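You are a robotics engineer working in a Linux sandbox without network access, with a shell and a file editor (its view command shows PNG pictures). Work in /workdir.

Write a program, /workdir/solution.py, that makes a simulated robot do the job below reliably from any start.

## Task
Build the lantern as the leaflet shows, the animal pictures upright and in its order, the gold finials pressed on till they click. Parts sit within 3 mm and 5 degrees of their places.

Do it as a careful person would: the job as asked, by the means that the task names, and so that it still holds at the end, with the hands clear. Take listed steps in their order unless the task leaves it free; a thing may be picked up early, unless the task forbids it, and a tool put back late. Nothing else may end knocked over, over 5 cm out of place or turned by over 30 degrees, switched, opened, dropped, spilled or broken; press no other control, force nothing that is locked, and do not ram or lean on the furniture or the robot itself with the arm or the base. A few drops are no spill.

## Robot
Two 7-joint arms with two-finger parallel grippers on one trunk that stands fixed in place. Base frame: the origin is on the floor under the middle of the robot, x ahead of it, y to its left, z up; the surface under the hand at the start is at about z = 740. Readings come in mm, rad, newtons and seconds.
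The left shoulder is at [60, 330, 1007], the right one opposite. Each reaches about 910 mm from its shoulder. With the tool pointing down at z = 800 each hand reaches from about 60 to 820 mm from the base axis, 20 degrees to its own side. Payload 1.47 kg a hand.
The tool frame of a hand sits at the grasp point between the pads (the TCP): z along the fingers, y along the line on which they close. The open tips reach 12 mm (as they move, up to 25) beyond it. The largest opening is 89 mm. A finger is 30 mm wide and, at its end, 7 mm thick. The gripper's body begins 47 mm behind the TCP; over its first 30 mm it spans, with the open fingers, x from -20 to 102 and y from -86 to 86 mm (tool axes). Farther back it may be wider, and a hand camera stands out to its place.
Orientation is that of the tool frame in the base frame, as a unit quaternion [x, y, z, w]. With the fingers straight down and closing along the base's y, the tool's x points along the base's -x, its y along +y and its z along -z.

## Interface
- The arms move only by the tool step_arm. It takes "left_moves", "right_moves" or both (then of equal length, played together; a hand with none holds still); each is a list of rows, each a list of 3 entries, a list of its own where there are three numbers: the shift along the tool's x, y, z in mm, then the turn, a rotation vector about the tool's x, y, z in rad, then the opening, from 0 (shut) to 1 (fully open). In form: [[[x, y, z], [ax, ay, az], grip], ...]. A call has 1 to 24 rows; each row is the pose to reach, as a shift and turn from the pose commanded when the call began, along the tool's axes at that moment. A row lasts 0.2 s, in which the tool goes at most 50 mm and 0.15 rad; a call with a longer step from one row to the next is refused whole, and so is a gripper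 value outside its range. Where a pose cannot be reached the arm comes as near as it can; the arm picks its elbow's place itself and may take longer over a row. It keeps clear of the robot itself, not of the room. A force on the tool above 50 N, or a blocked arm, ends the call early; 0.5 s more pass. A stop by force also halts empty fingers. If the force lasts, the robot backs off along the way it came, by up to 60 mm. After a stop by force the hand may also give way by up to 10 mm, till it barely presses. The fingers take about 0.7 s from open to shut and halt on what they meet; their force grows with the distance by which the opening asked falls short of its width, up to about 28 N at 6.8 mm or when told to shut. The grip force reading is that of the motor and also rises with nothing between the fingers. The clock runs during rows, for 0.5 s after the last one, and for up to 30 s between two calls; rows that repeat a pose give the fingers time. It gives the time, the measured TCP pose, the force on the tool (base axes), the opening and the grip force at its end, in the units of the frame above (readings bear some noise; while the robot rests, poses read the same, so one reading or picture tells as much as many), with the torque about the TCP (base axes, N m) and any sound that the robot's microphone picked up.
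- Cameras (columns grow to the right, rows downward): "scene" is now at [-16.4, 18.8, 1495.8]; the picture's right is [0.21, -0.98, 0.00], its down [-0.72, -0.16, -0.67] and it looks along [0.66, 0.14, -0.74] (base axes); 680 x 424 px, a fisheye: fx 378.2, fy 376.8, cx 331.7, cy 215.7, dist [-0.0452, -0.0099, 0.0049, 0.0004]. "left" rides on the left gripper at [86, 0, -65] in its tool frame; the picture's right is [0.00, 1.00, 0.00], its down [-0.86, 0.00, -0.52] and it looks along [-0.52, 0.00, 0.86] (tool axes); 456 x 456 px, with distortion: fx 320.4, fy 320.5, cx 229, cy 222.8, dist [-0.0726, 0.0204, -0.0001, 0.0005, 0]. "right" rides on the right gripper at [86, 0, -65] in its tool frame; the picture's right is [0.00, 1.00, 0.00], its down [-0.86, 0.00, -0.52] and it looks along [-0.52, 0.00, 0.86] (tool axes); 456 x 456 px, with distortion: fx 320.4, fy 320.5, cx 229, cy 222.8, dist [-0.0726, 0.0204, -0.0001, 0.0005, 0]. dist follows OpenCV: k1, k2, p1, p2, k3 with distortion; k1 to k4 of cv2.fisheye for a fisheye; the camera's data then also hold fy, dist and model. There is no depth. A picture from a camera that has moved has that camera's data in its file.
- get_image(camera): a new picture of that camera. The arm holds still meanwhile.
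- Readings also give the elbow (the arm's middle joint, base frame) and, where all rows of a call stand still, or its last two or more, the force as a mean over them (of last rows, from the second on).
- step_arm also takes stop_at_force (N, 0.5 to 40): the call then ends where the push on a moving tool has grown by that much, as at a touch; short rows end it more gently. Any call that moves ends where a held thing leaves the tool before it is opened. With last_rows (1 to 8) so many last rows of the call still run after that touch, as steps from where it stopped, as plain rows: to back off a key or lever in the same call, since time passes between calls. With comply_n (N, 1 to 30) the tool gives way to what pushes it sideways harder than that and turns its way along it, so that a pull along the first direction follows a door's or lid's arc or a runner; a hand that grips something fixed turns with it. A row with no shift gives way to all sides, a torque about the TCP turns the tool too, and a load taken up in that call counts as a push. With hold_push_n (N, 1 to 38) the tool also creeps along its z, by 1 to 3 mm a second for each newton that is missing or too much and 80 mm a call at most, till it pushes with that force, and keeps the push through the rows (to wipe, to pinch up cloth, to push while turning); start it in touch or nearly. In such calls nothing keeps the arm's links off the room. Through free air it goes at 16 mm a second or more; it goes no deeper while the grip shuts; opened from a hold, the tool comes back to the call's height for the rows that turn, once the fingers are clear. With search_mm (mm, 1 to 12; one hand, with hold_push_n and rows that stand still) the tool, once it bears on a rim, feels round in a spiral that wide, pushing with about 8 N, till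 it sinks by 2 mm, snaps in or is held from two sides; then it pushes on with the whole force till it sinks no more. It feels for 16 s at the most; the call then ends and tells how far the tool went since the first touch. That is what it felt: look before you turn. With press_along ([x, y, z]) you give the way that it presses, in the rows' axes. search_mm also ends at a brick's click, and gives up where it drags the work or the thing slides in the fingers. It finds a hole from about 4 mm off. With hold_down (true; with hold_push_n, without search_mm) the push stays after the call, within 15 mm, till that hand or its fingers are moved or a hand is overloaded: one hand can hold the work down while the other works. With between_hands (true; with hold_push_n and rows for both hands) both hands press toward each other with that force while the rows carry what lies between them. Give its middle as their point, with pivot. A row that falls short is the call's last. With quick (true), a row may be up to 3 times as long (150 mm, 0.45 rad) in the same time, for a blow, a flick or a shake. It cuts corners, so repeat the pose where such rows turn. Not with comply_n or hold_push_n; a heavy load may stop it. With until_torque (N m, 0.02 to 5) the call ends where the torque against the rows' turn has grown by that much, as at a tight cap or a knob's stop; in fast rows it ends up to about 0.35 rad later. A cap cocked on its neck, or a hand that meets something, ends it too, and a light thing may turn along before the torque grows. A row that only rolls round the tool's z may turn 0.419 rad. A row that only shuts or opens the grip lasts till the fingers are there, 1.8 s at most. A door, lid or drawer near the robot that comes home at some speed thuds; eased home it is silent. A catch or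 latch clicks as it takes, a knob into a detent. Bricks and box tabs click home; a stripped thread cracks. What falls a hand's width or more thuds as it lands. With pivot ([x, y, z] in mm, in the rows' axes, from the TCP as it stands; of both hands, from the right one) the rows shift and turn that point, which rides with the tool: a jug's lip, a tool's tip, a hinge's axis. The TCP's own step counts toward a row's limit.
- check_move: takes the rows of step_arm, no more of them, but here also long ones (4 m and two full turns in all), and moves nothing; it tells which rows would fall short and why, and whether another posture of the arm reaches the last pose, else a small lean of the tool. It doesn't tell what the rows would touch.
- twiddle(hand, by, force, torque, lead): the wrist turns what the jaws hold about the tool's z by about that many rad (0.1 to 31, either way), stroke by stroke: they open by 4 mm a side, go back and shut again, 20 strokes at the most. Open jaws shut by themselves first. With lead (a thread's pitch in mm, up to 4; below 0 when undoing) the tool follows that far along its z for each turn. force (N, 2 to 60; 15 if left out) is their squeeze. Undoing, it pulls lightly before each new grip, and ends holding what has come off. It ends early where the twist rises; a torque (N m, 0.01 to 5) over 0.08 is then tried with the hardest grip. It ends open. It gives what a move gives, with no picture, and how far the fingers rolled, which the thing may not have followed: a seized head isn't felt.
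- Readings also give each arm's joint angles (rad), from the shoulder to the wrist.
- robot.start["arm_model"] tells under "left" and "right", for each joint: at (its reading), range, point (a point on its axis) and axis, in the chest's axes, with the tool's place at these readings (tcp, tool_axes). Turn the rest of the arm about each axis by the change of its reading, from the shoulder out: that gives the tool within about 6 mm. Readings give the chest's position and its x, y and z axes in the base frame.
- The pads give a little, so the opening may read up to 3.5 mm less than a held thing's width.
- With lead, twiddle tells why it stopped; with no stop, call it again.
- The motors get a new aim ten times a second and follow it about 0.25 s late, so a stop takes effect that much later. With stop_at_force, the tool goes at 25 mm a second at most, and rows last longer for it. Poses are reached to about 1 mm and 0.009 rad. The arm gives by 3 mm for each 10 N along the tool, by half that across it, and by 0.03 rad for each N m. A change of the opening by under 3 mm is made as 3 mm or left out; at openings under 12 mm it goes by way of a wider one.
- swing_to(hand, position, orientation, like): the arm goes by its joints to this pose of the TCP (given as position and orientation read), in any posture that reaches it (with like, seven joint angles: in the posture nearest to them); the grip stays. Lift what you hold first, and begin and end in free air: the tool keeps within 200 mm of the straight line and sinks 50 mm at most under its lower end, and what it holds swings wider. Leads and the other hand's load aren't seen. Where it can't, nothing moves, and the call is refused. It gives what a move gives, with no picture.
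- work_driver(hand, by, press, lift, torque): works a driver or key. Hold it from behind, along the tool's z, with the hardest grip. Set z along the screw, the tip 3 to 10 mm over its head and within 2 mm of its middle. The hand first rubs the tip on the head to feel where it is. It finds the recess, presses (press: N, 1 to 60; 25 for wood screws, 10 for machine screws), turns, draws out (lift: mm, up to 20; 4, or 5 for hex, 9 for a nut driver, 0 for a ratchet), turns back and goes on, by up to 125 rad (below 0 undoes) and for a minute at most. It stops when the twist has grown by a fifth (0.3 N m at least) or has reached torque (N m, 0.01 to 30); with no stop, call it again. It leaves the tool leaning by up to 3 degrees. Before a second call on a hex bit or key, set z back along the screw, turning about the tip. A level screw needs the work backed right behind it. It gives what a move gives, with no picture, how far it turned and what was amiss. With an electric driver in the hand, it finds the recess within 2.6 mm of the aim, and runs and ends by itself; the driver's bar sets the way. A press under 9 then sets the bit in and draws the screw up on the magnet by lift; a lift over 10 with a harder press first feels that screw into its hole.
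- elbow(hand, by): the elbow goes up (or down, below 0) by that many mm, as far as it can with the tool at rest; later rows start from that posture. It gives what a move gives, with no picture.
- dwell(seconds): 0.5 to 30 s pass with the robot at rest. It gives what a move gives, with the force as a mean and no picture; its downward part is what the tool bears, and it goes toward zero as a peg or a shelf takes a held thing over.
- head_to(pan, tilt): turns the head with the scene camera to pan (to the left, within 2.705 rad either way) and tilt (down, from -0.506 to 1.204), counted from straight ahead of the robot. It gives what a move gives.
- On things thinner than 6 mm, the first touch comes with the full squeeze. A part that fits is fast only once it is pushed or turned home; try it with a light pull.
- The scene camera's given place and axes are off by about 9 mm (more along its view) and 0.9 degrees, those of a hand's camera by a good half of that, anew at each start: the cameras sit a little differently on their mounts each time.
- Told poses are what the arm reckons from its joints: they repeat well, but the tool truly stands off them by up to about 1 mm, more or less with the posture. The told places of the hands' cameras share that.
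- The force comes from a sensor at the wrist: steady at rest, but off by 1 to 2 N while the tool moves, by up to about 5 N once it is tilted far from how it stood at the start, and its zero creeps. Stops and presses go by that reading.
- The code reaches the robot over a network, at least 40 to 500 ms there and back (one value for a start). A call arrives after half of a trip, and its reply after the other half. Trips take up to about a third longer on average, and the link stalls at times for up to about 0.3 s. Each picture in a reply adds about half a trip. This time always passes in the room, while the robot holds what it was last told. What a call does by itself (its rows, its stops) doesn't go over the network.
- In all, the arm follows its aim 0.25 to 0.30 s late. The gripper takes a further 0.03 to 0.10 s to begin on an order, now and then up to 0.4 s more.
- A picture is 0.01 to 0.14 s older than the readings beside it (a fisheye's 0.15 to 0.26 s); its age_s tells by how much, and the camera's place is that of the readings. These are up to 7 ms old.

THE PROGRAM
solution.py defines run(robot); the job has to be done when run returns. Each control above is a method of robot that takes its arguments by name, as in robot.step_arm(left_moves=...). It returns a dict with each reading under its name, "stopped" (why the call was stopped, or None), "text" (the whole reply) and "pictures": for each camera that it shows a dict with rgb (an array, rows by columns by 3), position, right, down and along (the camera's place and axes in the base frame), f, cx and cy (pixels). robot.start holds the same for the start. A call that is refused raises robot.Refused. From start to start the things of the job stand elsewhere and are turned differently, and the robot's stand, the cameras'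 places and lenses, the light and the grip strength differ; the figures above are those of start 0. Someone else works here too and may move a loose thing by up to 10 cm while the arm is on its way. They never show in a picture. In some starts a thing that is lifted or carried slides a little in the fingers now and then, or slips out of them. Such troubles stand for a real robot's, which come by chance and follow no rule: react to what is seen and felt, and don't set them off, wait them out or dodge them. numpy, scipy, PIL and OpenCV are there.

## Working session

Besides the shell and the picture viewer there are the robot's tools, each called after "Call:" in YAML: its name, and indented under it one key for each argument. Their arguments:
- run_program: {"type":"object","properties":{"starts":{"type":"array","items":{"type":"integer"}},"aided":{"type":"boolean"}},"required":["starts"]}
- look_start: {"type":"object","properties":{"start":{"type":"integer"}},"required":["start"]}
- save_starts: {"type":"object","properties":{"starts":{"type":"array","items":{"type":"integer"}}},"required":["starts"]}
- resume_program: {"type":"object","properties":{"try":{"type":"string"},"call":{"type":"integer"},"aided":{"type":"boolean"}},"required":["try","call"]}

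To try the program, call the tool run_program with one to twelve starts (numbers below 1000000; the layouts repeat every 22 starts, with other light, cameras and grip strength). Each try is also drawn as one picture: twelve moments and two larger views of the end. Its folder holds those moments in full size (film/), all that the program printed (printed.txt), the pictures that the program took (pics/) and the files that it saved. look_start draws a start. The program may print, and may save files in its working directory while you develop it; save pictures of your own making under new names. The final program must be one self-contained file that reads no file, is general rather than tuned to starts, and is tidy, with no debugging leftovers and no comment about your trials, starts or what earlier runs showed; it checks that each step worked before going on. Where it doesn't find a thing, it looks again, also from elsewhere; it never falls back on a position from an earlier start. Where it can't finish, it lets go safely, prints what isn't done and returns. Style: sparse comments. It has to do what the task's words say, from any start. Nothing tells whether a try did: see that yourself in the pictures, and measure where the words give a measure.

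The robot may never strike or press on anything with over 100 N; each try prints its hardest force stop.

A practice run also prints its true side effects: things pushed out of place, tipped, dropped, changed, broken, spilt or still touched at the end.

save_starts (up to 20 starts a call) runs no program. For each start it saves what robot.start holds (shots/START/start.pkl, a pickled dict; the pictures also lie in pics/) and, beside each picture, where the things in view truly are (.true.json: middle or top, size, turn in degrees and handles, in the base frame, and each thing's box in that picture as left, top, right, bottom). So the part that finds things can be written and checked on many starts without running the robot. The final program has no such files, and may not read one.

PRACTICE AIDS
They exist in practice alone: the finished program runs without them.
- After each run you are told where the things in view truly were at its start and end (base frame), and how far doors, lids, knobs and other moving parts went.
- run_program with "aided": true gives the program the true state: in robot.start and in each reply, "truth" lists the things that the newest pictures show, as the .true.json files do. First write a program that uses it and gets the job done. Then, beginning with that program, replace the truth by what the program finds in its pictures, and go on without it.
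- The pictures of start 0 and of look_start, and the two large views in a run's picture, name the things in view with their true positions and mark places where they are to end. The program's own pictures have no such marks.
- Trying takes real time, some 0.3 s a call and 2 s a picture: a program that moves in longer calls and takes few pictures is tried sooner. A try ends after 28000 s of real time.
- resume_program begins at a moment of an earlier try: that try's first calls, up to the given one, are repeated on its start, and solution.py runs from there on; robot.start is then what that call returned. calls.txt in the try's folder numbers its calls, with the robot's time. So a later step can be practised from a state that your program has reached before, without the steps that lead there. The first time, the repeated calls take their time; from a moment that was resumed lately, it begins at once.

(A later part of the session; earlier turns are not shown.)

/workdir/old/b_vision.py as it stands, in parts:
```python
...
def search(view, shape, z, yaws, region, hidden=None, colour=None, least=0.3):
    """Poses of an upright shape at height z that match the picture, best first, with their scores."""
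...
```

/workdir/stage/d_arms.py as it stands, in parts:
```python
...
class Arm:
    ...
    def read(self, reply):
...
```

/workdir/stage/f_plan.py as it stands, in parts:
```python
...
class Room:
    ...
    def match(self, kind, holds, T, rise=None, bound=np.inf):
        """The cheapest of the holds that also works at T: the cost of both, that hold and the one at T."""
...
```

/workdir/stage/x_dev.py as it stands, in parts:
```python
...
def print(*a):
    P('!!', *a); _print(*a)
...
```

View /workdir/pics/t.png

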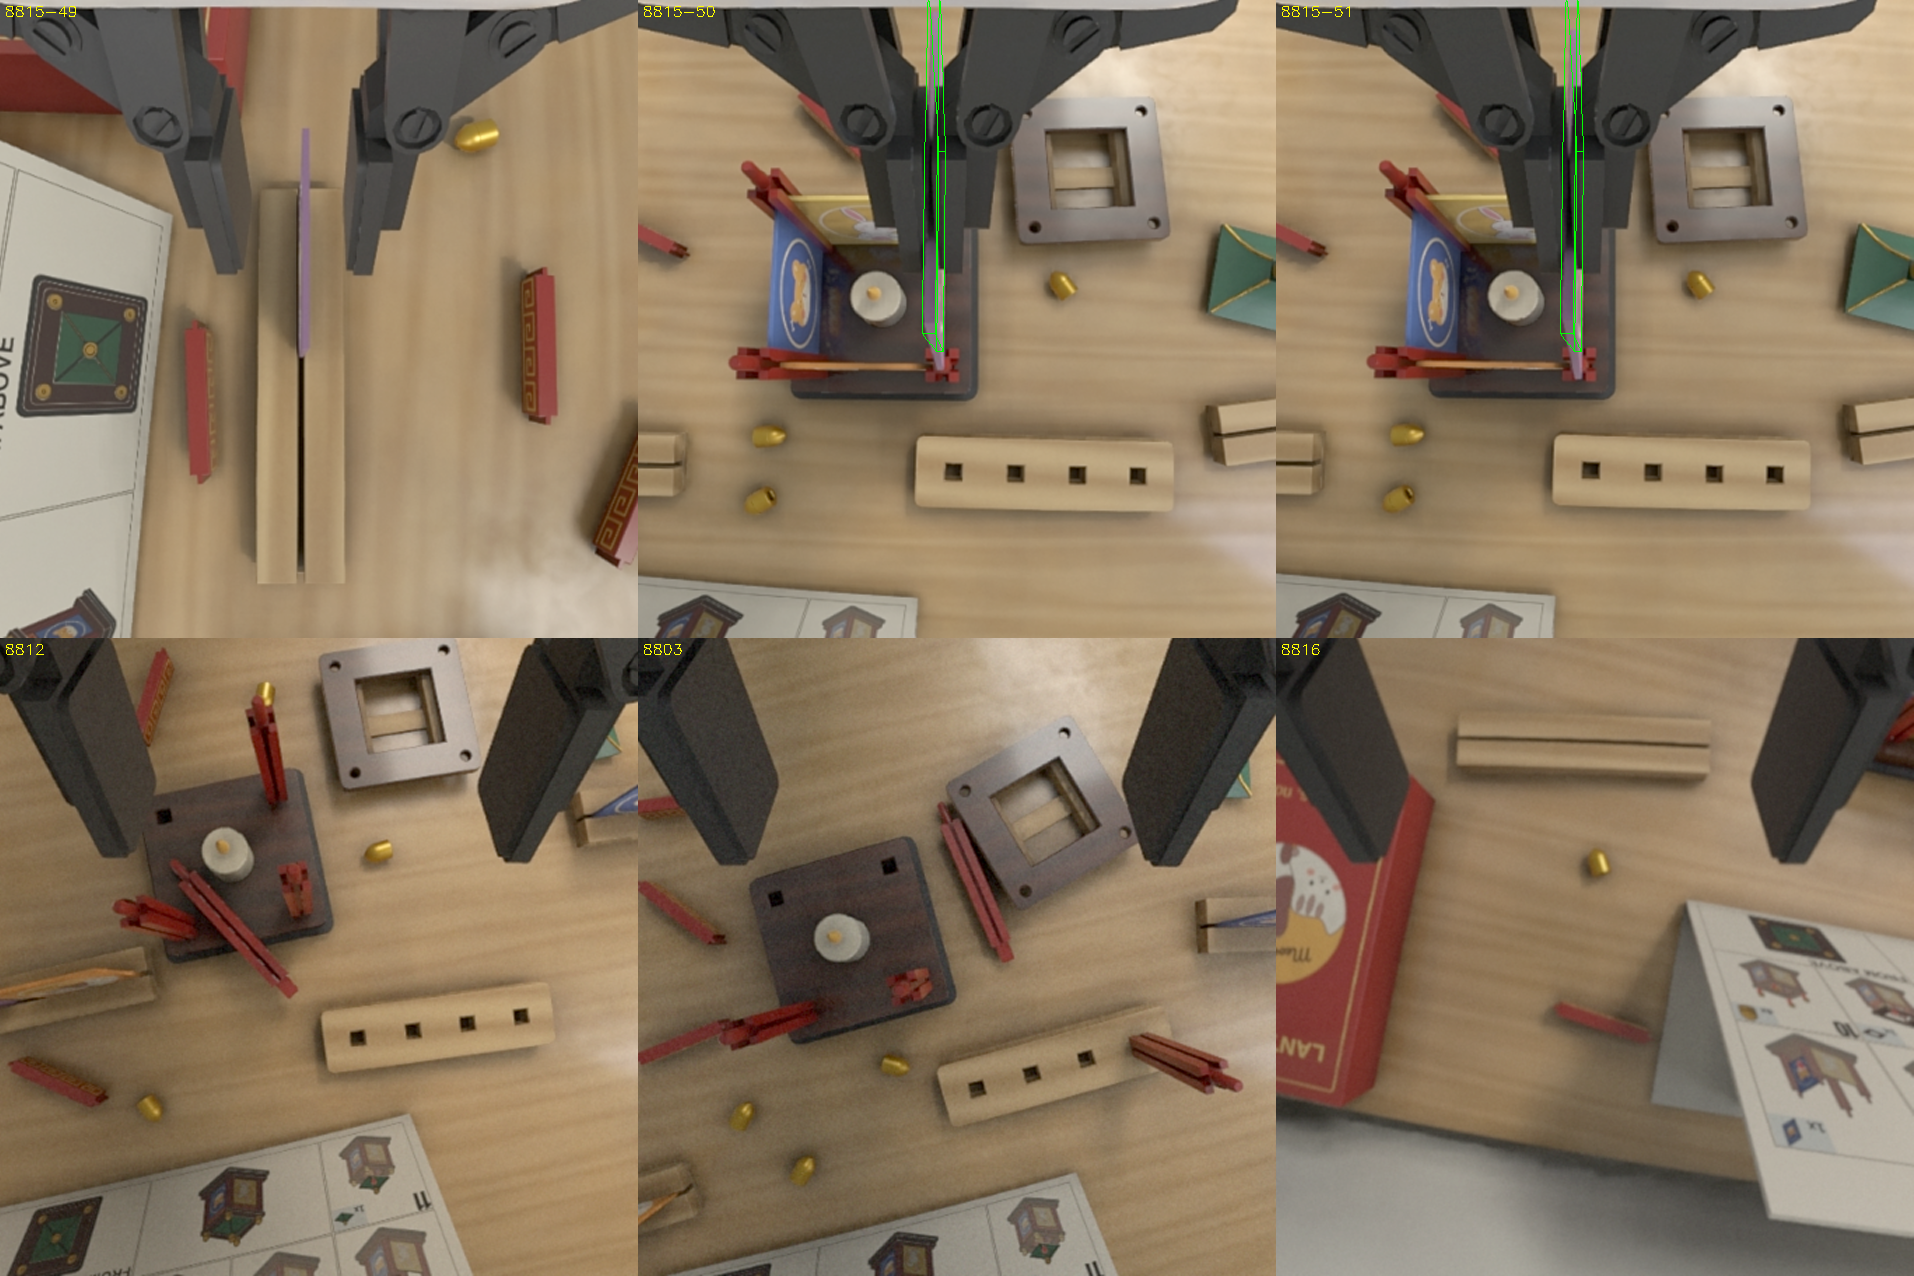

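```bash
cd /workdir && python3 - <<'EOF'
import glob,re
n=0
for d in sorted(glob.glob('runs/0[2-5]*/log.txt')):
    L=open(d).read().split('\n')
    if not any(l.startswith('PLAN candle') for l in L): continue
    n+=1; plan='';ok=any('lantern is built' in l for l in L); np_=0
    for i,l in enumerate(L):
        if l.startswith('PLAN'): plan=l.split()[1]; np_+=1
        if 'held thing left' in l and not l.startswith('!!'):
            w=l.split(); t=float(re.search(r' t(\d+)',l).group(1))
            j=max(k for k in range(i) if re.match(r'\s+\d+ step_ . 8 ',L[k]) or k==0) if ' 8  t' not in l else i
            t0=float(re.search(r' t(\d+)',L[j-1] if j>1 and re.search(r' t(\d+)',L[j-1]) else l).group(1))
            print(d.split('/')[1],plan,np_,w[1][:5],w[3],re.search(r'\[.*?\]',l).group(0),'dt %.0f'%(t-t0),'OK' if ok else 'FAIL')
print(n,'runs')
EOF
```

```text
027_start103 finial 21 swing 0 [351.6   3.4 841.8] dt 4 FAIL
027_start103 finial 26 step_ 4 [346.3   2.5 971.8] dt 5 FAIL
029_start103 finial 17 swing 0 [500.2 -96.5 828.5] dt 4 OK
032_start1036 dog 7 step_ 8 [650.3 598.5 906.8] dt 3 FAIL
033_start2204 rail 12 swing 0 [669.4 183.7 928.8] dt 6 OK
033_start2205 frame 14 step_ 4 [586.1 231.7 987.9] dt 5 FAIL
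036_start17 post 5 swing 0 [329.3  29.7 926.6] dt 9 FAIL
037_start4414 bear 10 swing 0 [ 459.5  -96.8 1061.5] dt 3 FAIL
037_start4419 rail 11 swing 0 [ 503.4 -133.   944.5] dt 7 OK
038_start4400 finial 19 step_ 8 [397.6  22.8 824.7] dt 3 OK
038_start4420 rail 12 swing 0 [598.7 -34.  948.7] dt 7 FAIL
039_start6604 rabbit 6 swing 0 [ 635.7  394.9 1051. ] dt 6 FAIL
039_start6607 finial 23 swing 0 [439.2 -12.3 884. ] dt 5 OK
039_start6608 rabbit 6 step_ 8 [637.8 629.4 906.5] dt 3 OK
039_start6609 finial 21 step_ 4 [384.6   5.7 970.9] dt 4 OK
039_start6620 bear 10 step_ 8 [ 661.9 -263.5  914.8] dt 3 OK
051_start8803 rail 11 swing 0 [497.9 -30.3 948.6] dt 7 FAIL
051_start8803 rail 13 step_ 8 [374.5 -23.4 843.3] dt 3 FAIL
051_start8805 rabbit 6 step_ 2 [616.3 504.7 966.3] dt 4 OK
051_start8810 finial 17 swing 0 [595.7 -49.2 914.9] dt 6 OK
051_start8811 cat 8 step_ 8 [ 691.7 -169.1  914.5] dt 2 OK
052_start8803 post 4 swing 0 [ 584.5  184.4 1046.5] dt 7 FAIL
052_start8812 post 5 swing 0 [ 646.7  203.1 1047.2] dt 6 FAIL
052_start8815 bear 13 step_ 24 [ 593.6  153.6 1016.7] dt 0 FAIL
052_start8819 roof 20 step_ 2 [386.5 441.4 880.8] dt 4 OK
73 runs
```

```bash
cd /workdir/stage && cat embed.py; cut -c1-300 x_state.py; cat ../mkx.sh; cat exph.py; head -c 600 ../runs/052_start8815/calls.txt; sed -n 283,290p ../runs/052_start8815/calls.txt | cut -c1-120
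```

```text
"""python3 embed.py run... > x_state.py : survey results of earlier runs, for experiments"""
import pickle,glob,sys,json,numpy as np
out={}
for run in sys.argv[1:]:
    L=pickle.load(open(glob.glob('/workdir/runs/%s*/looks.pkl'%run)[0],'rb'))
    i=next(k for k,e in enumerate(L) if len(e['things'])>5)
    cams={}
    for e in L[:i+25]: cams[e['cam']]=dict(fix=e['camera']['fix'].tolist(),wood=np.array(e['camera']['wood']).tolist())
    out[int(run.split('start')[1])]=dict(cams=cams,table=np.array(L[i]['table']).tolist(),things=[(n,T.tolist()) for n,T,_ in L[i]['things']])
print('STATES =',repr(out))
print('''
def preset(s, key):
    st = STATES[key]; shapes = {n: (KINDS[n].shape if n in KINDS else globals()[n]) for n in NAMES.values()}
    for n, c in st['cams'].items():
        s.cameras[n].fix, s.cameras[n].wood, s.cameras[n].settled = np.array(c['fix']), np.array(c['wood']), n != 'scene'
    s.world.low, s.world.high = np.array(st['table'])
    for n, T in st['things']: s.world.add(shapes[n], np.array(T))
    s.base = s.world.things[0]; s.built, s.unexplored = {s.base: np.eye(4)}, []
''')
STATES = {0: {'cams': {'scene': {'fix': [[1.0, 0.0, 0.0, 0.0], [0.0, 1.0, 0.0, 0.0], [0.0, 0.0, 1.0, 0.0], [0.0, 0.0, 0.0, 1.0]], 'wood': [0.20790433883666992, 0.3862130641937256, 4.3356547355651855]}, 'left': {'fix': [[0.9999242377091392, -6.340657840807824e-05, -0.012309135688691438, -3.1706462431

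def preset(s, key):
    st = STATES[key]; shapes = {n: (KINDS[n].shape if n in KINDS else globals()[n]) for n in NAMES.values()}
    for n, c in st['cams'].items():
        s.cameras[n].fix, s.cameras[n].wood, s.cameras[n].settled = np.array(c['fix']), np.array(c['wood']), n != 'scene'
    s.world.low, s.world.high = np.array(st['table'])
    for n, T in st['things']: s.world.add(shapes[n], np.array(T))
    s.base = s.world.things[0]; s.built, s.unexplored = {s.base: np.eye(4)}, []

ARM_MODEL = {'left': {'at': [1.05331, -0.53163, -0.57352, 2.07607, -0.27838, 1.52594, -2.58239], 'range': [[-3.05433, 3.05433], [-2.02458, 2.05949], [-3.05433, 3.05433], [-0.05236, 3.15905], [-3.05433, 3.05433], [-1.65806, 3.10669], [-3.05433, 3.05433]], 'point': [[60.0, 330.0, 0.0], [60.0, 330.0, 0
#!/bin/bash
cd /workdir/stage
cat a_geo.py b_vision.py c_models.py d_arms.py e_world.py f_plan.py g_job.py x_dev.py x_state.py $@ > /workdir/solution.py
python3 -m py_compile /workdir/solution.py && wc -l /workdir/solution.py


def tr(s, arm, name='rabbit'):
    s.look(arm); t = [t for t in DEV['truth'] if name + ' pane' == t['name']]
    return t[0] if t else None
def brief(t): return t and (t['centre'], t['yaw'], t['tilt'], t['foot_top_z'])
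def begin(robot):
    st = robot.start
    if 'arm_model' not in st: st['arm_model'] = ARM_MODEL
    s = Builder(robot); preset(s, 0); arm = s.bot.arms[0]
    part = s.loose(KINDS['rabbit'])[0]; s.world.things.remove(part)
    s.travel(arm, from_above((515, 634, 880), 0))
    return s, arm
1 1.2 s head_to
2 2.5 s dwell
3 2.8 s get_image
4 5.8 s swing_to
5 8.3 s swing_to
6 11.1 s swing_to
7 13.4 s swing_to
8 14.7 s dwell
9 14.9 s get_image
10 17.4 s swing_to
11 18.4 s step_arm
12 19.7 s dwell
13 20.0 s get_image
14 23.2 s swing_to
15 24.5 s dwell
16 24.8 s get_image
17 26.8 s swing_to
18 28.1 s dwell
19 28.3 s get_image
20 30.4 s swing_to
21 32.8 s swing_to
22 34.0 s dwell
23 34.2 s get_image
24 39.2 s swing_to
25 41.5 s swing_to
26 42.8 s dwell
27 43.1 s get_image
28 46.2 s swing_to
29 47.5 s dwell
30 47.7 s get_image
31 51.1 s swing_to
32 52.5 s dwell
33 52.7 s get_image
34 59.283 585.4 s step_arm
284 589.3 s swing_to
285 590.6 s step_arm
286 591.9 s dwell
287 592.2 s get_image
288 594.6 s step_arm
289 597.5 s step_arm
290 599.9 s step_arm
```

```bash
cd /workdir && ls && ls stage && wc -l stage/[a-g]_*.py stage/x_dev.py && cat mk.sh mkx.sh
```

```text
__pycache__
cal.pkl
cal0.pkl
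cal2.pkl
lg.sh
mk.sh
mkx.sh
montage.py
old
pics
runs
shots
sm.py
solution.py
stage
start0
tones.pkl
worlds.pkl
a_geo.py
b_vision.py
c_models.py
d_arms.py
e_world.py
ed.py
embed.py
exp1.py
exp2.py
exp3.py
exp4.py
exp5.py
exp6.py
exp7.py
exph.py
f_plan.py
g_job.py
rp.py
sv.py
t1.py
t10.py
t11.py
t12.py
t13.py
t14.py
t15.py
t16.py
t17.py
t18.py
t19.py
t2.py
t20.py
t21.py
t22.py
t23.py
t24.py
t25.py
t26.py
t27.py
t28.py
t29.py
t3.py
t30.py
t31.py
t32.py
t33.py
t34.py
t4.py
t5.py
t6.py
t7.py
t8.py
t9.py
x_dev.py
x_state.py
  195 stage/a_geo.py
  354 stage/b_vision.py
  223 stage/c_models.py
  169 stage/d_arms.py
  127 stage/e_world.py
  226 stage/f_plan.py
  577 stage/g_job.py
  129 stage/x_dev.py
 2000 total
#!/bin/bash
# ./mk.sh [dev]
cd /workdir/stage
cat a_geo.py b_vision.py c_models.py d_arms.py e_world.py f_plan.py g_job.py ${1:+x_dev.py} > /workdir/solution.py
python3 -m py_compile /workdir/solution.py && wc -l /workdir/solution.py
#!/bin/bash
cd /workdir/stage
cat a_geo.py b_vision.py c_models.py d_arms.py e_world.py f_plan.py g_job.py x_dev.py x_state.py $@ > /workdir/solution.py
python3 -m py_compile /workdir/solution.py && wc -l /workdir/solution.py
```

```bash
cd /workdir/stage && cat a_geo.py c_models.py
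```

```text
import re
from copy import copy
from functools import lru_cache
from itertools import combinations, product

import cv2
import numpy as np
from scipy.spatial.transform import Rotation

TABLE = 740.0
FULL_GAP = 89.0
EX, EY, EZ = np.eye(3)
DOWN = np.diag([-1.0, 1.0, -1.0])
rad = np.radians


class Trouble(Exception):
    """A step did not work and may be tried again."""


class Refusal(Trouble):
    """The robot refused a call."""


class Remeasured(Trouble):
    """A part lies otherwise than the plan took it to."""


class Lost(Trouble):
    """A part is not where it should be."""

    def __init__(self, part):
        super().__init__('it went astray')
        self.part = part


# ---------------------------------------------------------------- geometry

def vec(*v):
    return np.array(v, float)


def norm(v):
    return float(np.sqrt(np.dot(v, v)))


def unit(v):
    return np.asarray(v, float) / norm(v)


def cross(a, b):
    return vec(a[1] * b[2] - a[2] * b[1], a[2] * b[0] - a[0] * b[2], a[0] * b[1] - a[1] * b[0])


def rot(v):
    return cv2.Rodrigues(np.asarray(v, float))[0]


def rotvec(R):
    return Rotation.from_matrix(R).as_rotvec()


def wrap(a, period=2 * np.pi):
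    return (a + period / 2) % period - period / 2


def angle(a, b):
    return float(np.arctan2(norm(cross(a, b)), np.dot(a, b)))


def align(a, b):
    """Rotation vector of the shortest turn that takes direction a to b."""
    c = cross(a, b)
    return c / norm(c) * angle(a, b) if norm(c) > 1e-9 else np.zeros(3)


def heading(v):
    return float(np.arctan2(v[1], v[0]))


def pose(p=(0, 0, 0), R=None):
    T = np.eye(4)
    T[:3, 3] = p
    if R is not None:
        T[:3, :3] = R
    return T


def shift(x=0.0, y=0.0, z=0.0):
    return pose((x, y, z))


def turn(v):
    return pose(R=rot(v))


def level(p, yaw):
    return pose(p, rot(yaw * EZ))


def inv(T):
    return pose(-T[:3, :3].T @ T[:3, 3], T[:3, :3].T)


def apply(T, points):
    return np.asarray(points, float) @ T[:3, :3].T + T[:3, 3]


def pos(T):
    return T[:3, 3].copy()


def yaw_of(T):
    return heading(T[:3, 0])


def tilt_of(T):
    return angle(T[:3, 2], EZ)


def raised(T, dz):
    return shift(z=dz) @ T


def from_above(p, yaw, pitch=0.0, roll=0.0):
    """Tool pose with the camera side toward yaw; pitch > 0 lifts the camera side."""
    return pose(p, rot((yaw + np.pi) * EZ) @ DOWN @ rot(pitch * EY) @ rot(roll * EX))


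def apart(A, B):
    return norm(pos(A) - pos(B)), norm(rotvec(A[:3, :3].T @ B[:3, :3]))


def between(A, B, step):
    """Poses on the straight way from A to B, at most `step` mm apart."""
    distance, bend = apart(A, B)
    n = max(1, int(np.ceil(max(distance / step, bend / 0.12))))
    axis = rotvec(A[:3, :3].T @ B[:3, :3])
    return [pose(pos(A) + (pos(B) - pos(A)) * s, A[:3, :3] @ rot(axis * s)) for s in np.arange(1, n + 1) / n]


def spun(T, period, count):
    return [turn(period * k / count * EZ) @ T for k in range(count)]


def end_for_end(T, middle):
    return T @ shift(*middle) @ turn(np.pi * EX) @ shift(*-middle)


def block(x, y, z):
    """Lowest and highest corner of a box; a single number stands for that far either way."""
    return np.array([(-s, s) if np.isscalar(s) else sorted(s) for s in (x, y, z)], float).T


def corners(b):
    return np.array([(x, y, z) for x in b[:, 0] for y in b[:, 1] for z in b[:, 2]])


def skin(blocks, spacing):
    """Points spread over the faces of boxes."""
    points = []
    for low, high in blocks:
        step = max(spacing, (high - low).max() / 10)
        grid = np.stack(np.meshgrid(*[np.linspace(a, b, int(np.ceil((b - a) / step)) + 1)
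                                      for a, b in zip(low, high)]), -1).reshape(-1, 3)
        points.append(grid[((grid == low) | (grid == high)).any(1)])
    return np.vstack(points)


class Boxes:
    """Boxes in the room, given as groups of (blocks, pose)."""

    def __init__(self, groups):
        items = [(b, T) for blocks, T in groups for b in blocks]
        self.axes = np.array([T[:3, :3] for _, T in items]).reshape(-1, 3, 3)
        self.middle = np.array([apply(T, b.mean(0)) for b, T in items]).reshape(-1, 1, 3)
        self.half = np.array([(b[1] - b[0]) / 2 for b, _ in items]).reshape(-1, 1, 3)

    def distances(self, points, which=slice(None)):
        out = np.abs((points - self.middle[which]) @ self.axes[which]) - self.half[which]
        return np.sqrt((np.maximum(out, 0) ** 2).sum(-1)) + np.minimum(out.max(-1), 0)

    def gaps(self, points, radii=0.0, enough=40.0):
        """For each box its distance from the balls around the points, counted up to `enough`."""
        middle = (points.min(0) + points.max(0)) / 2
        near = self.distances(middle)[:, 0] < norm(points.max(0) - middle) + np.max(radii) + enough
        return np.r_[np.minimum((self.distances(points, near) - radii).min(1), enough), enough]

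    def cut(self, origin, points, grow=1.0):
        """Which of the lines from origin to the points meet a box."""
        start = (origin - self.middle) @ self.axes
        step = (points - origin) @ self.axes + 1e-9
        a, b = (-self.half - grow - start) / step, (self.half + grow - start) / step
        enter, leave = np.minimum(a, b).max(-1), np.maximum(a, b).min(-1)
        return ((enter < leave) & (enter < 1) & (enter > 0)).any(0)


# ---------------------------------------------------------------- the parts

def above(x):
    return np.maximum(x, 0)


def toward(rg, gb, hue, start=0.0, width=0.1):
    """How far tones lie from `start` of the way to a hue, less what lies off to its side."""
    size = norm(hue)
    along, aside = (rg * hue[0] + gb * hue[1]) / size, np.abs(rg * hue[1] - gb * hue[0]) / size
    return ((along - 2.5 * above(aside - width)) / size - start) / (1 - start)


# Each takes red over green, green over blue and lightness, as logarithms less those of the table.
COLOURS = {
    'dark': lambda rg, gb, light: (1 - np.exp(light)) / 0.55,
    'hole': lambda rg, gb, light: -light,
    'stain': lambda rg, gb, light: above(toward(rg, gb, (-0.02, -0.33), 0.1, 0.2) - above(-gb - 0.5) / 0.2),
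    'paper': lambda rg, gb, light: above(np.minimum(toward(rg, gb, (-0.18, -0.18), 0.25), 1) - above(-rg - 0.3) / 0.12
                                         - above(-light - 0.2) / 0.3),
    'sky': lambda rg, gb, light: above(toward(rg, gb, (-0.55, -0.53), 0.5)),
    'wax': lambda rg, gb, light: above(-rg / 0.15 - above(-rg - 0.25) / 0.07 - above(-gb - 0.3) / 0.15
                                       - above(-light - 0.45) / 0.3),
    'red': lambda rg, gb, light: above(rg - 0.4 * above(gb) - 0.08) / 0.55,
    'gold': lambda rg, gb, light: above(toward(rg, gb, (0.08, 0.7), 0.1, 0.15)),
    'green': lambda rg, gb, light: above(toward(rg, gb, (-0.62, -0.1), 0.15, 0.2)),
    'rabbit': lambda rg, gb, light: above(toward(rg, gb, (-0.01, 0.38), 0.1, 0.06)),
    'cat': lambda rg, gb, light: above(toward(rg, gb, (0.28, 0.45), 0.1, 0.08)),
    'dog': lambda rg, gb, light: above(toward(rg, gb, (-0.38, -0.78), 0.45)),
    'bear': lambda rg, gb, light: above(toward(rg, gb, (0.14, -0.62), 0.4)),
}

PITCH = 52.0
DECK = 28.0
CORNERS = ((1, 1), (1, -1), (-1, 1), (-1, -1))
BASE = Shape('dark', [rounded(73.2, 7.3, (10, 27.2)), rounded(79.9, 10.4, (3.3, 10.1))],
             [block(73, 73, (0, DECK)), block(80, 80, (0, 11))],
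             [square(6, 26.4) + (a * PITCH, b * PITCH, 0) for a, b in CORNERS])
CANDLE = Shape('wax', [lathe([(19, 0), (19, 50)])], [block(18, 18, (0, 50)), block(5, 5, (50, 75))],
               creases=[lathe([(19, 50)])])
FLAME = lathe([(2, 56), (2, 60), (1, 64)], 4)
POST = Shape('red', [corners(block(9, 9, (17, 136))), corners(block(5.6, 5.6, (0, 17))),
                     lathe([(4, 136), (4, 155), (2, 158)], 16)],
             [block(9, 9, (17, 136)), block(5.6, 5.6, (0, 17)), block(4, 4, (136, 158))],
             creases=[square(9, 136)])
SHEET = block(47, 1.5, (0, 96))
PANES = {name: Shape(name, [corners(SHEET)], [SHEET], creases=[square(1, 96) * (47, 1.5, 1)])
         for name in ('rabbit', 'dog', 'cat', 'bear')}
BARS = [block(42, 6, (0, 22)), block(47, 1.5, (0, 22))]
END = np.array([(42, -6, 22), (42, -1.5, 22), (47, -1.5, 22), (47, 1.5, 22), (42, 1.5, 22), (42, 6, 22)])
RAIL = Shape('red', [corners(b) for b in BARS], BARS, creases=[np.vstack([END, END * (-1, -1, 1)])])
FRAME = Shape('stain', [rounded(66, 7, (0, 10))],
              [block(66, (s * 36, s * 66), (0, 10)) for s in (1, -1)] +
              [block((s * 36, s * 66), 36, (0, 10)) for s in (1, -1)],
              creases=[rounded(65.6, 7, [9.6]), square(36.4, 9.6)])
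FINIAL = Shape('gold', [lathe([(9, 0), (9, 17.5), (7.5, 19.5), (5, 22.5), (1.5, 25)])], [block(9, 9, (0, 25))])
ROOF = Shape('green', [np.vstack([square(42, 9), square(42, 12), square(27, 19)]),
                       np.vstack([square(27, 19), square(17, 29)]), np.vstack([square(17, 29), square(11, 38)])],
             [block(35, 35, (0, 9)), block(42, 42, (9, 16)), block(30, 30, (16, 23)), block(20, 20, (23, 33)),
              block(13, 13, (33, 38)), block(10, 10, (38, 61))])

POST_SLOTS = (-75.0, -25.0, 25.0, 75.0)
PANE_SPACING = 120.0
POST_ROW = Shape('red', [POST.points[s] + (x, 0, 0) for x in POST_SLOTS for s in POST.solids[::2]],
                 [block(84, 9, (0, 158))])


def plain(colour, *blocks):
    return Shape(colour, [corners(b) for b in blocks], blocks)


LEAFLET = plain('paper', block((0, 3), 210, (0, 299)))
PROP = plain(None, block((30, 190), 212, (0, 40)))
CARTON = Shape('red', [corners(block(149, 93, (0, 55)))], [block(156, 100, (0, 60)), block(178, 115, (0, 12))])
PAD = plain('sky', block(155, 106, (0, 10)))
RACK = plain(None, block(108, 25, (0, 26)))
STAND = plain(None, block(118, 25, (0, 20)))
REST = plain(None, block(45, 45, (0, 16)))


def pinch(low, pitch, x=0.0, y=0.0):
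    """Tool pose over a standing part, with the fingertips down to the height `low` at (x, y)."""
    height = low + 13 * abs(np.sin(rad(pitch))) + 10 * np.cos(rad(pitch))
    return from_above((x, y, height), 0, rad(pitch)) @ shift(z=-15)


def pinches(low, pitches, cost=0.0, x=0.0, y=0.0):
    return [(cost + abs(p) / 12 + (p < 0), pinch(low, p, x, y)) for p in pitches]


def across(rest, at, pitches):
    """Grips from above at a point of a part that lies as `rest` has it, closing across its length."""
    under = inv(rest) @ pose(np.r_[apply(rest, at)[:2], TABLE])
    return [(cost, under @ turn(a * EZ) @ grip) for cost, grip in pinches(2.5, pitches) for a in (0, np.pi)]


def slant(radius, at):
    """A grip that suits a round part both lying with its x axis up and standing."""
    return from_above((1.5 - radius, 0, at), 0, rad(-30)) @ shift(15, 0, -25)


class Kind:
    """A sort of part. Its places are poses on the base; it meets its neighbours `entry` mm above them.

    `rests` holds families of poses in which it may be found; it is set down in those of the first.
    It goes in with `push` N; if it misses, it catches `ledge` mm above its place or higher.
    `askew` holds the turns, about its own axes at the height `pivot`, that the closing jaws may give it.
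    """

    def __init__(self, shape, places, sides, rests, grips, width, opening, entry, ledge, push, askew=(), pivot=0):
        self.shape, self.places, self.rests = shape, places, rests
        self.turns = spun(np.eye(4), 2 * np.pi, sides)
        self.grips = sorted(grips, key=lambda g: g[0])
        self.width, self.opening, self.entry, self.ledge, self.push = width, opening, entry, ledge, push
        self.may_slide = max(b[1, 2] for b in shape.blocks) / 4
        self.thin = shape in PANES.values()
        self.release = min(opening, width + 11)
        self.askew = [(0.0, np.eye(4))] + [(2 + norm(a) / 6 + 3 * (self.thin and norm(a) > 3),
                                            shift(z=pivot) @ turn(rad(a)) @ shift(z=-pivot))
                                           for a in sorted(askew, key=norm)]

    def toppled(self, grips, width):
        """The same part as it is taken when it lies on its side."""
        kind = copy(self)
        kind.grips, kind.width, kind.opening = grips, width, max(self.opening, width + 18)
        kind.askew = self.askew[:1]
        return kind


def standing(z, period, count):
    return spun(shift(z=TABLE + z), period, count)


def lying(radius, count=12):
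    return spun(shift(z=TABLE + radius) @ turn(-np.pi / 2 * EY), 2 * np.pi, count)


def on_flank(half):
    return spun(shift(z=TABLE + half) @ turn(np.pi / 2 * EX), np.pi, 12)


def on_corners(z):
    return [shift(a * PITCH, b * PITCH, z) for a, b in CORNERS]


def on_sides(z):
    """Front, right, back and left."""
    return spun(level((-PITCH, 0, z), np.pi / 2), 2 * np.pi, 4)


END_GRIP = pinch(62, -45, 33)
PANE_GRIPS = (pinches(60, (0, 15, -15)) + pinches(66, (15, 25), 1, 12) + pinches(68, (-15,), 1.5, -15) +
              pinches(62, (0, -10), 1.5, 10) + pinches(72, (-15,), 2, 20) + [(4.75, END_GRIP)] +
              pinches(70, (-30,), 2.5, 32) + pinches(74, (-30,), 5, 42) + pinches(76, (-10,), 5, 14))
KINDS = {
    'candle': Kind(CANDLE, [shift(z=10)], 12, [standing(0, 1, 1), lying(19)], pinches(24, (0, 15, -15, 30)),
                   38, 62, 18, 13, 12),
    'post': Kind(POST, on_corners(11), 4, [standing(0, np.pi / 2, 3), standing(9, np.pi / 2, 3), lying(9, 36)],
                 pinches(97, (0, 15, -15, 25)) + pinches(110, (15, -15, 25, -25), 1.5), 18, 32, 17, 14, 3.5),
    **{name: Kind(PANES[name], [place], 2, [standing(0, np.pi, 12), standing(6, np.pi, 12)], PANE_GRIPS,
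                  3, 28, 141, 118, 5, [(a, 0, 0) for a in (2.3, -2.3, 4.5, -4.5)])
       for name, place in zip(('rabbit', 'dog', 'cat', 'bear'), on_sides(DECK))},
    'rail': Kind(RAIL, on_sides(124), 2, [standing(0, np.pi, 12), on_flank(6)], pinches(3.5, (0, 15, -15, 25, -25, 35)),
                 12, 30, 45, 21, 5, [(a, 0, 0) for a in (12, -12, 22, -22)], 11),
    'frame': Kind(FRAME, [shift(z=147)], 4, [standing(0, np.pi / 2, 6), standing(16, np.pi / 2, 6)],
                  pinches(1, (0,), y=51) + pinches(1, (0,), y=-51), 30, 52, 22, 21, 8),
    'finial': Kind(FINIAL, on_corners(157), 8, [lying(9), standing(0, 1, 1)],
                   across(lying(9)[0], 10 * EZ, (0, 15, -15, 30)) + [(0.0, slant(9, 11)), (1.5, slant(9, 13.5))],
                   17.5, 34, 12, 10, 8, [(a, 0, b) for a in (0, 25, -25) for b in (0, 10, -10) if a or b], 12.5),
    'roof': Kind(ROOF, [shift(z=148)], 4, [standing(0, np.pi / 2, 6)],
                 [(cost + a / 45, turn(rad(a) * EZ) @ g) for cost, g in pinches(40, (0, 15, -15, 25)) for a in (0, 45)],
                 20, 44, 9, 8, 6),
}
TOPPLED = {
    CANDLE: KINDS['candle'].toppled(across(lying(19)[0], 3 * EZ, (0, 15, -15)), 38),
    POST: KINDS['post'].toppled([g for z in (62, 40) for g in across(lying(9)[0], z * EZ, (0, 15, -15))], 18),
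    RAIL: KINDS['rail'].toppled([g for x in (36, -36)
                                 for g in across(on_flank(6)[0], (x, 0, 11), (15, -15, 30, -30))], 22),
}

MOUNT = pose((86, 0, -65), rot(rad(-31.15) * EY) @ rot(rad(90) * EZ))


def reach_of_tips(gap):
    return 25 - 0.003 * max(gap - 24, 0) ** 2


def finger_blocks(gap):
    tip, half = reach_of_tips(gap), gap / 2
    outer = 50 - 0.11 * gap
    links = ((15, 0, 7, 0, 12), (15, 0, 12, 12, 40), (13, 3, 23, 38, 54), (11, 6, 36, 47, 66), (11, 6, outer, 57, 82))
    return [block(x, (s * (half + a), s * (half + b)), (tip - c, tip - d)) for s in (1, -1) for x, a, b, c, d in links]


def finger_plate(half, end, radius, faces):
    t = np.linspace(0, np.pi / 2, 5)
    arc = np.c_[half - radius + radius * np.cos(t), end - radius + radius * np.sin(t)]
    ring = np.vstack([arc, arc * (-1, 1), [(half, end - 30), (-half, end - 30)]])
    return np.vstack([np.c_[ring[:, 0], np.full(len(ring), y), ring[:, 1]] for y in faces])


PLATES = [finger_plate(14.5, 10.85, 3.3, (44.7, 46.6)), finger_plate(15.6, 12.0, 3.9, (46.6, 51.6))]
OPEN_TIPS = Shape('dark', PLATES + [p * (1, -1, 1) for p in PLATES], [])
KNUCKLES = [block(30, 90, (-40, -12)), block(30, (53.5, 90), (-40, 0)), block(30, (-53.5, -90), (-40, 0))]
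BODY = [block(27, 52, (-90, -46)), block(38, 52, (-190, -90)), block((-60, -32), 16, (-120, -82)),
        block((68, 104), 15, (-100, -60)), block((30, 80), 9, (-135, -88))]


def hand_blocks(gap):
    return finger_blocks(gap) + BODY


@lru_cache(None)
def hand_points(gap, spacing):
    """Points on the hand, and how much room each wants."""
    t = np.linspace(0, np.pi / 2, 4)
    arc = np.r_[np.c_[11.6 + 4 * np.cos(t), 4 * np.sin(t) - 4], [(0, 0), (6, 0), (15.6, -8)]]
    tips = np.array([(a * x, b * (gap / 2 + y), reach_of_tips(gap) + z)
                     for x, z in arc for y in (0, 3.5, 7) for a, b in CORNERS])
    rest = skin([b for b in finger_blocks(gap) if b[1, 2] < reach_of_tips(gap)] + BODY, spacing)
    return np.vstack([tips, rest]), np.r_[np.zeros(len(tips)), np.full(len(rest), 2.0)]
```

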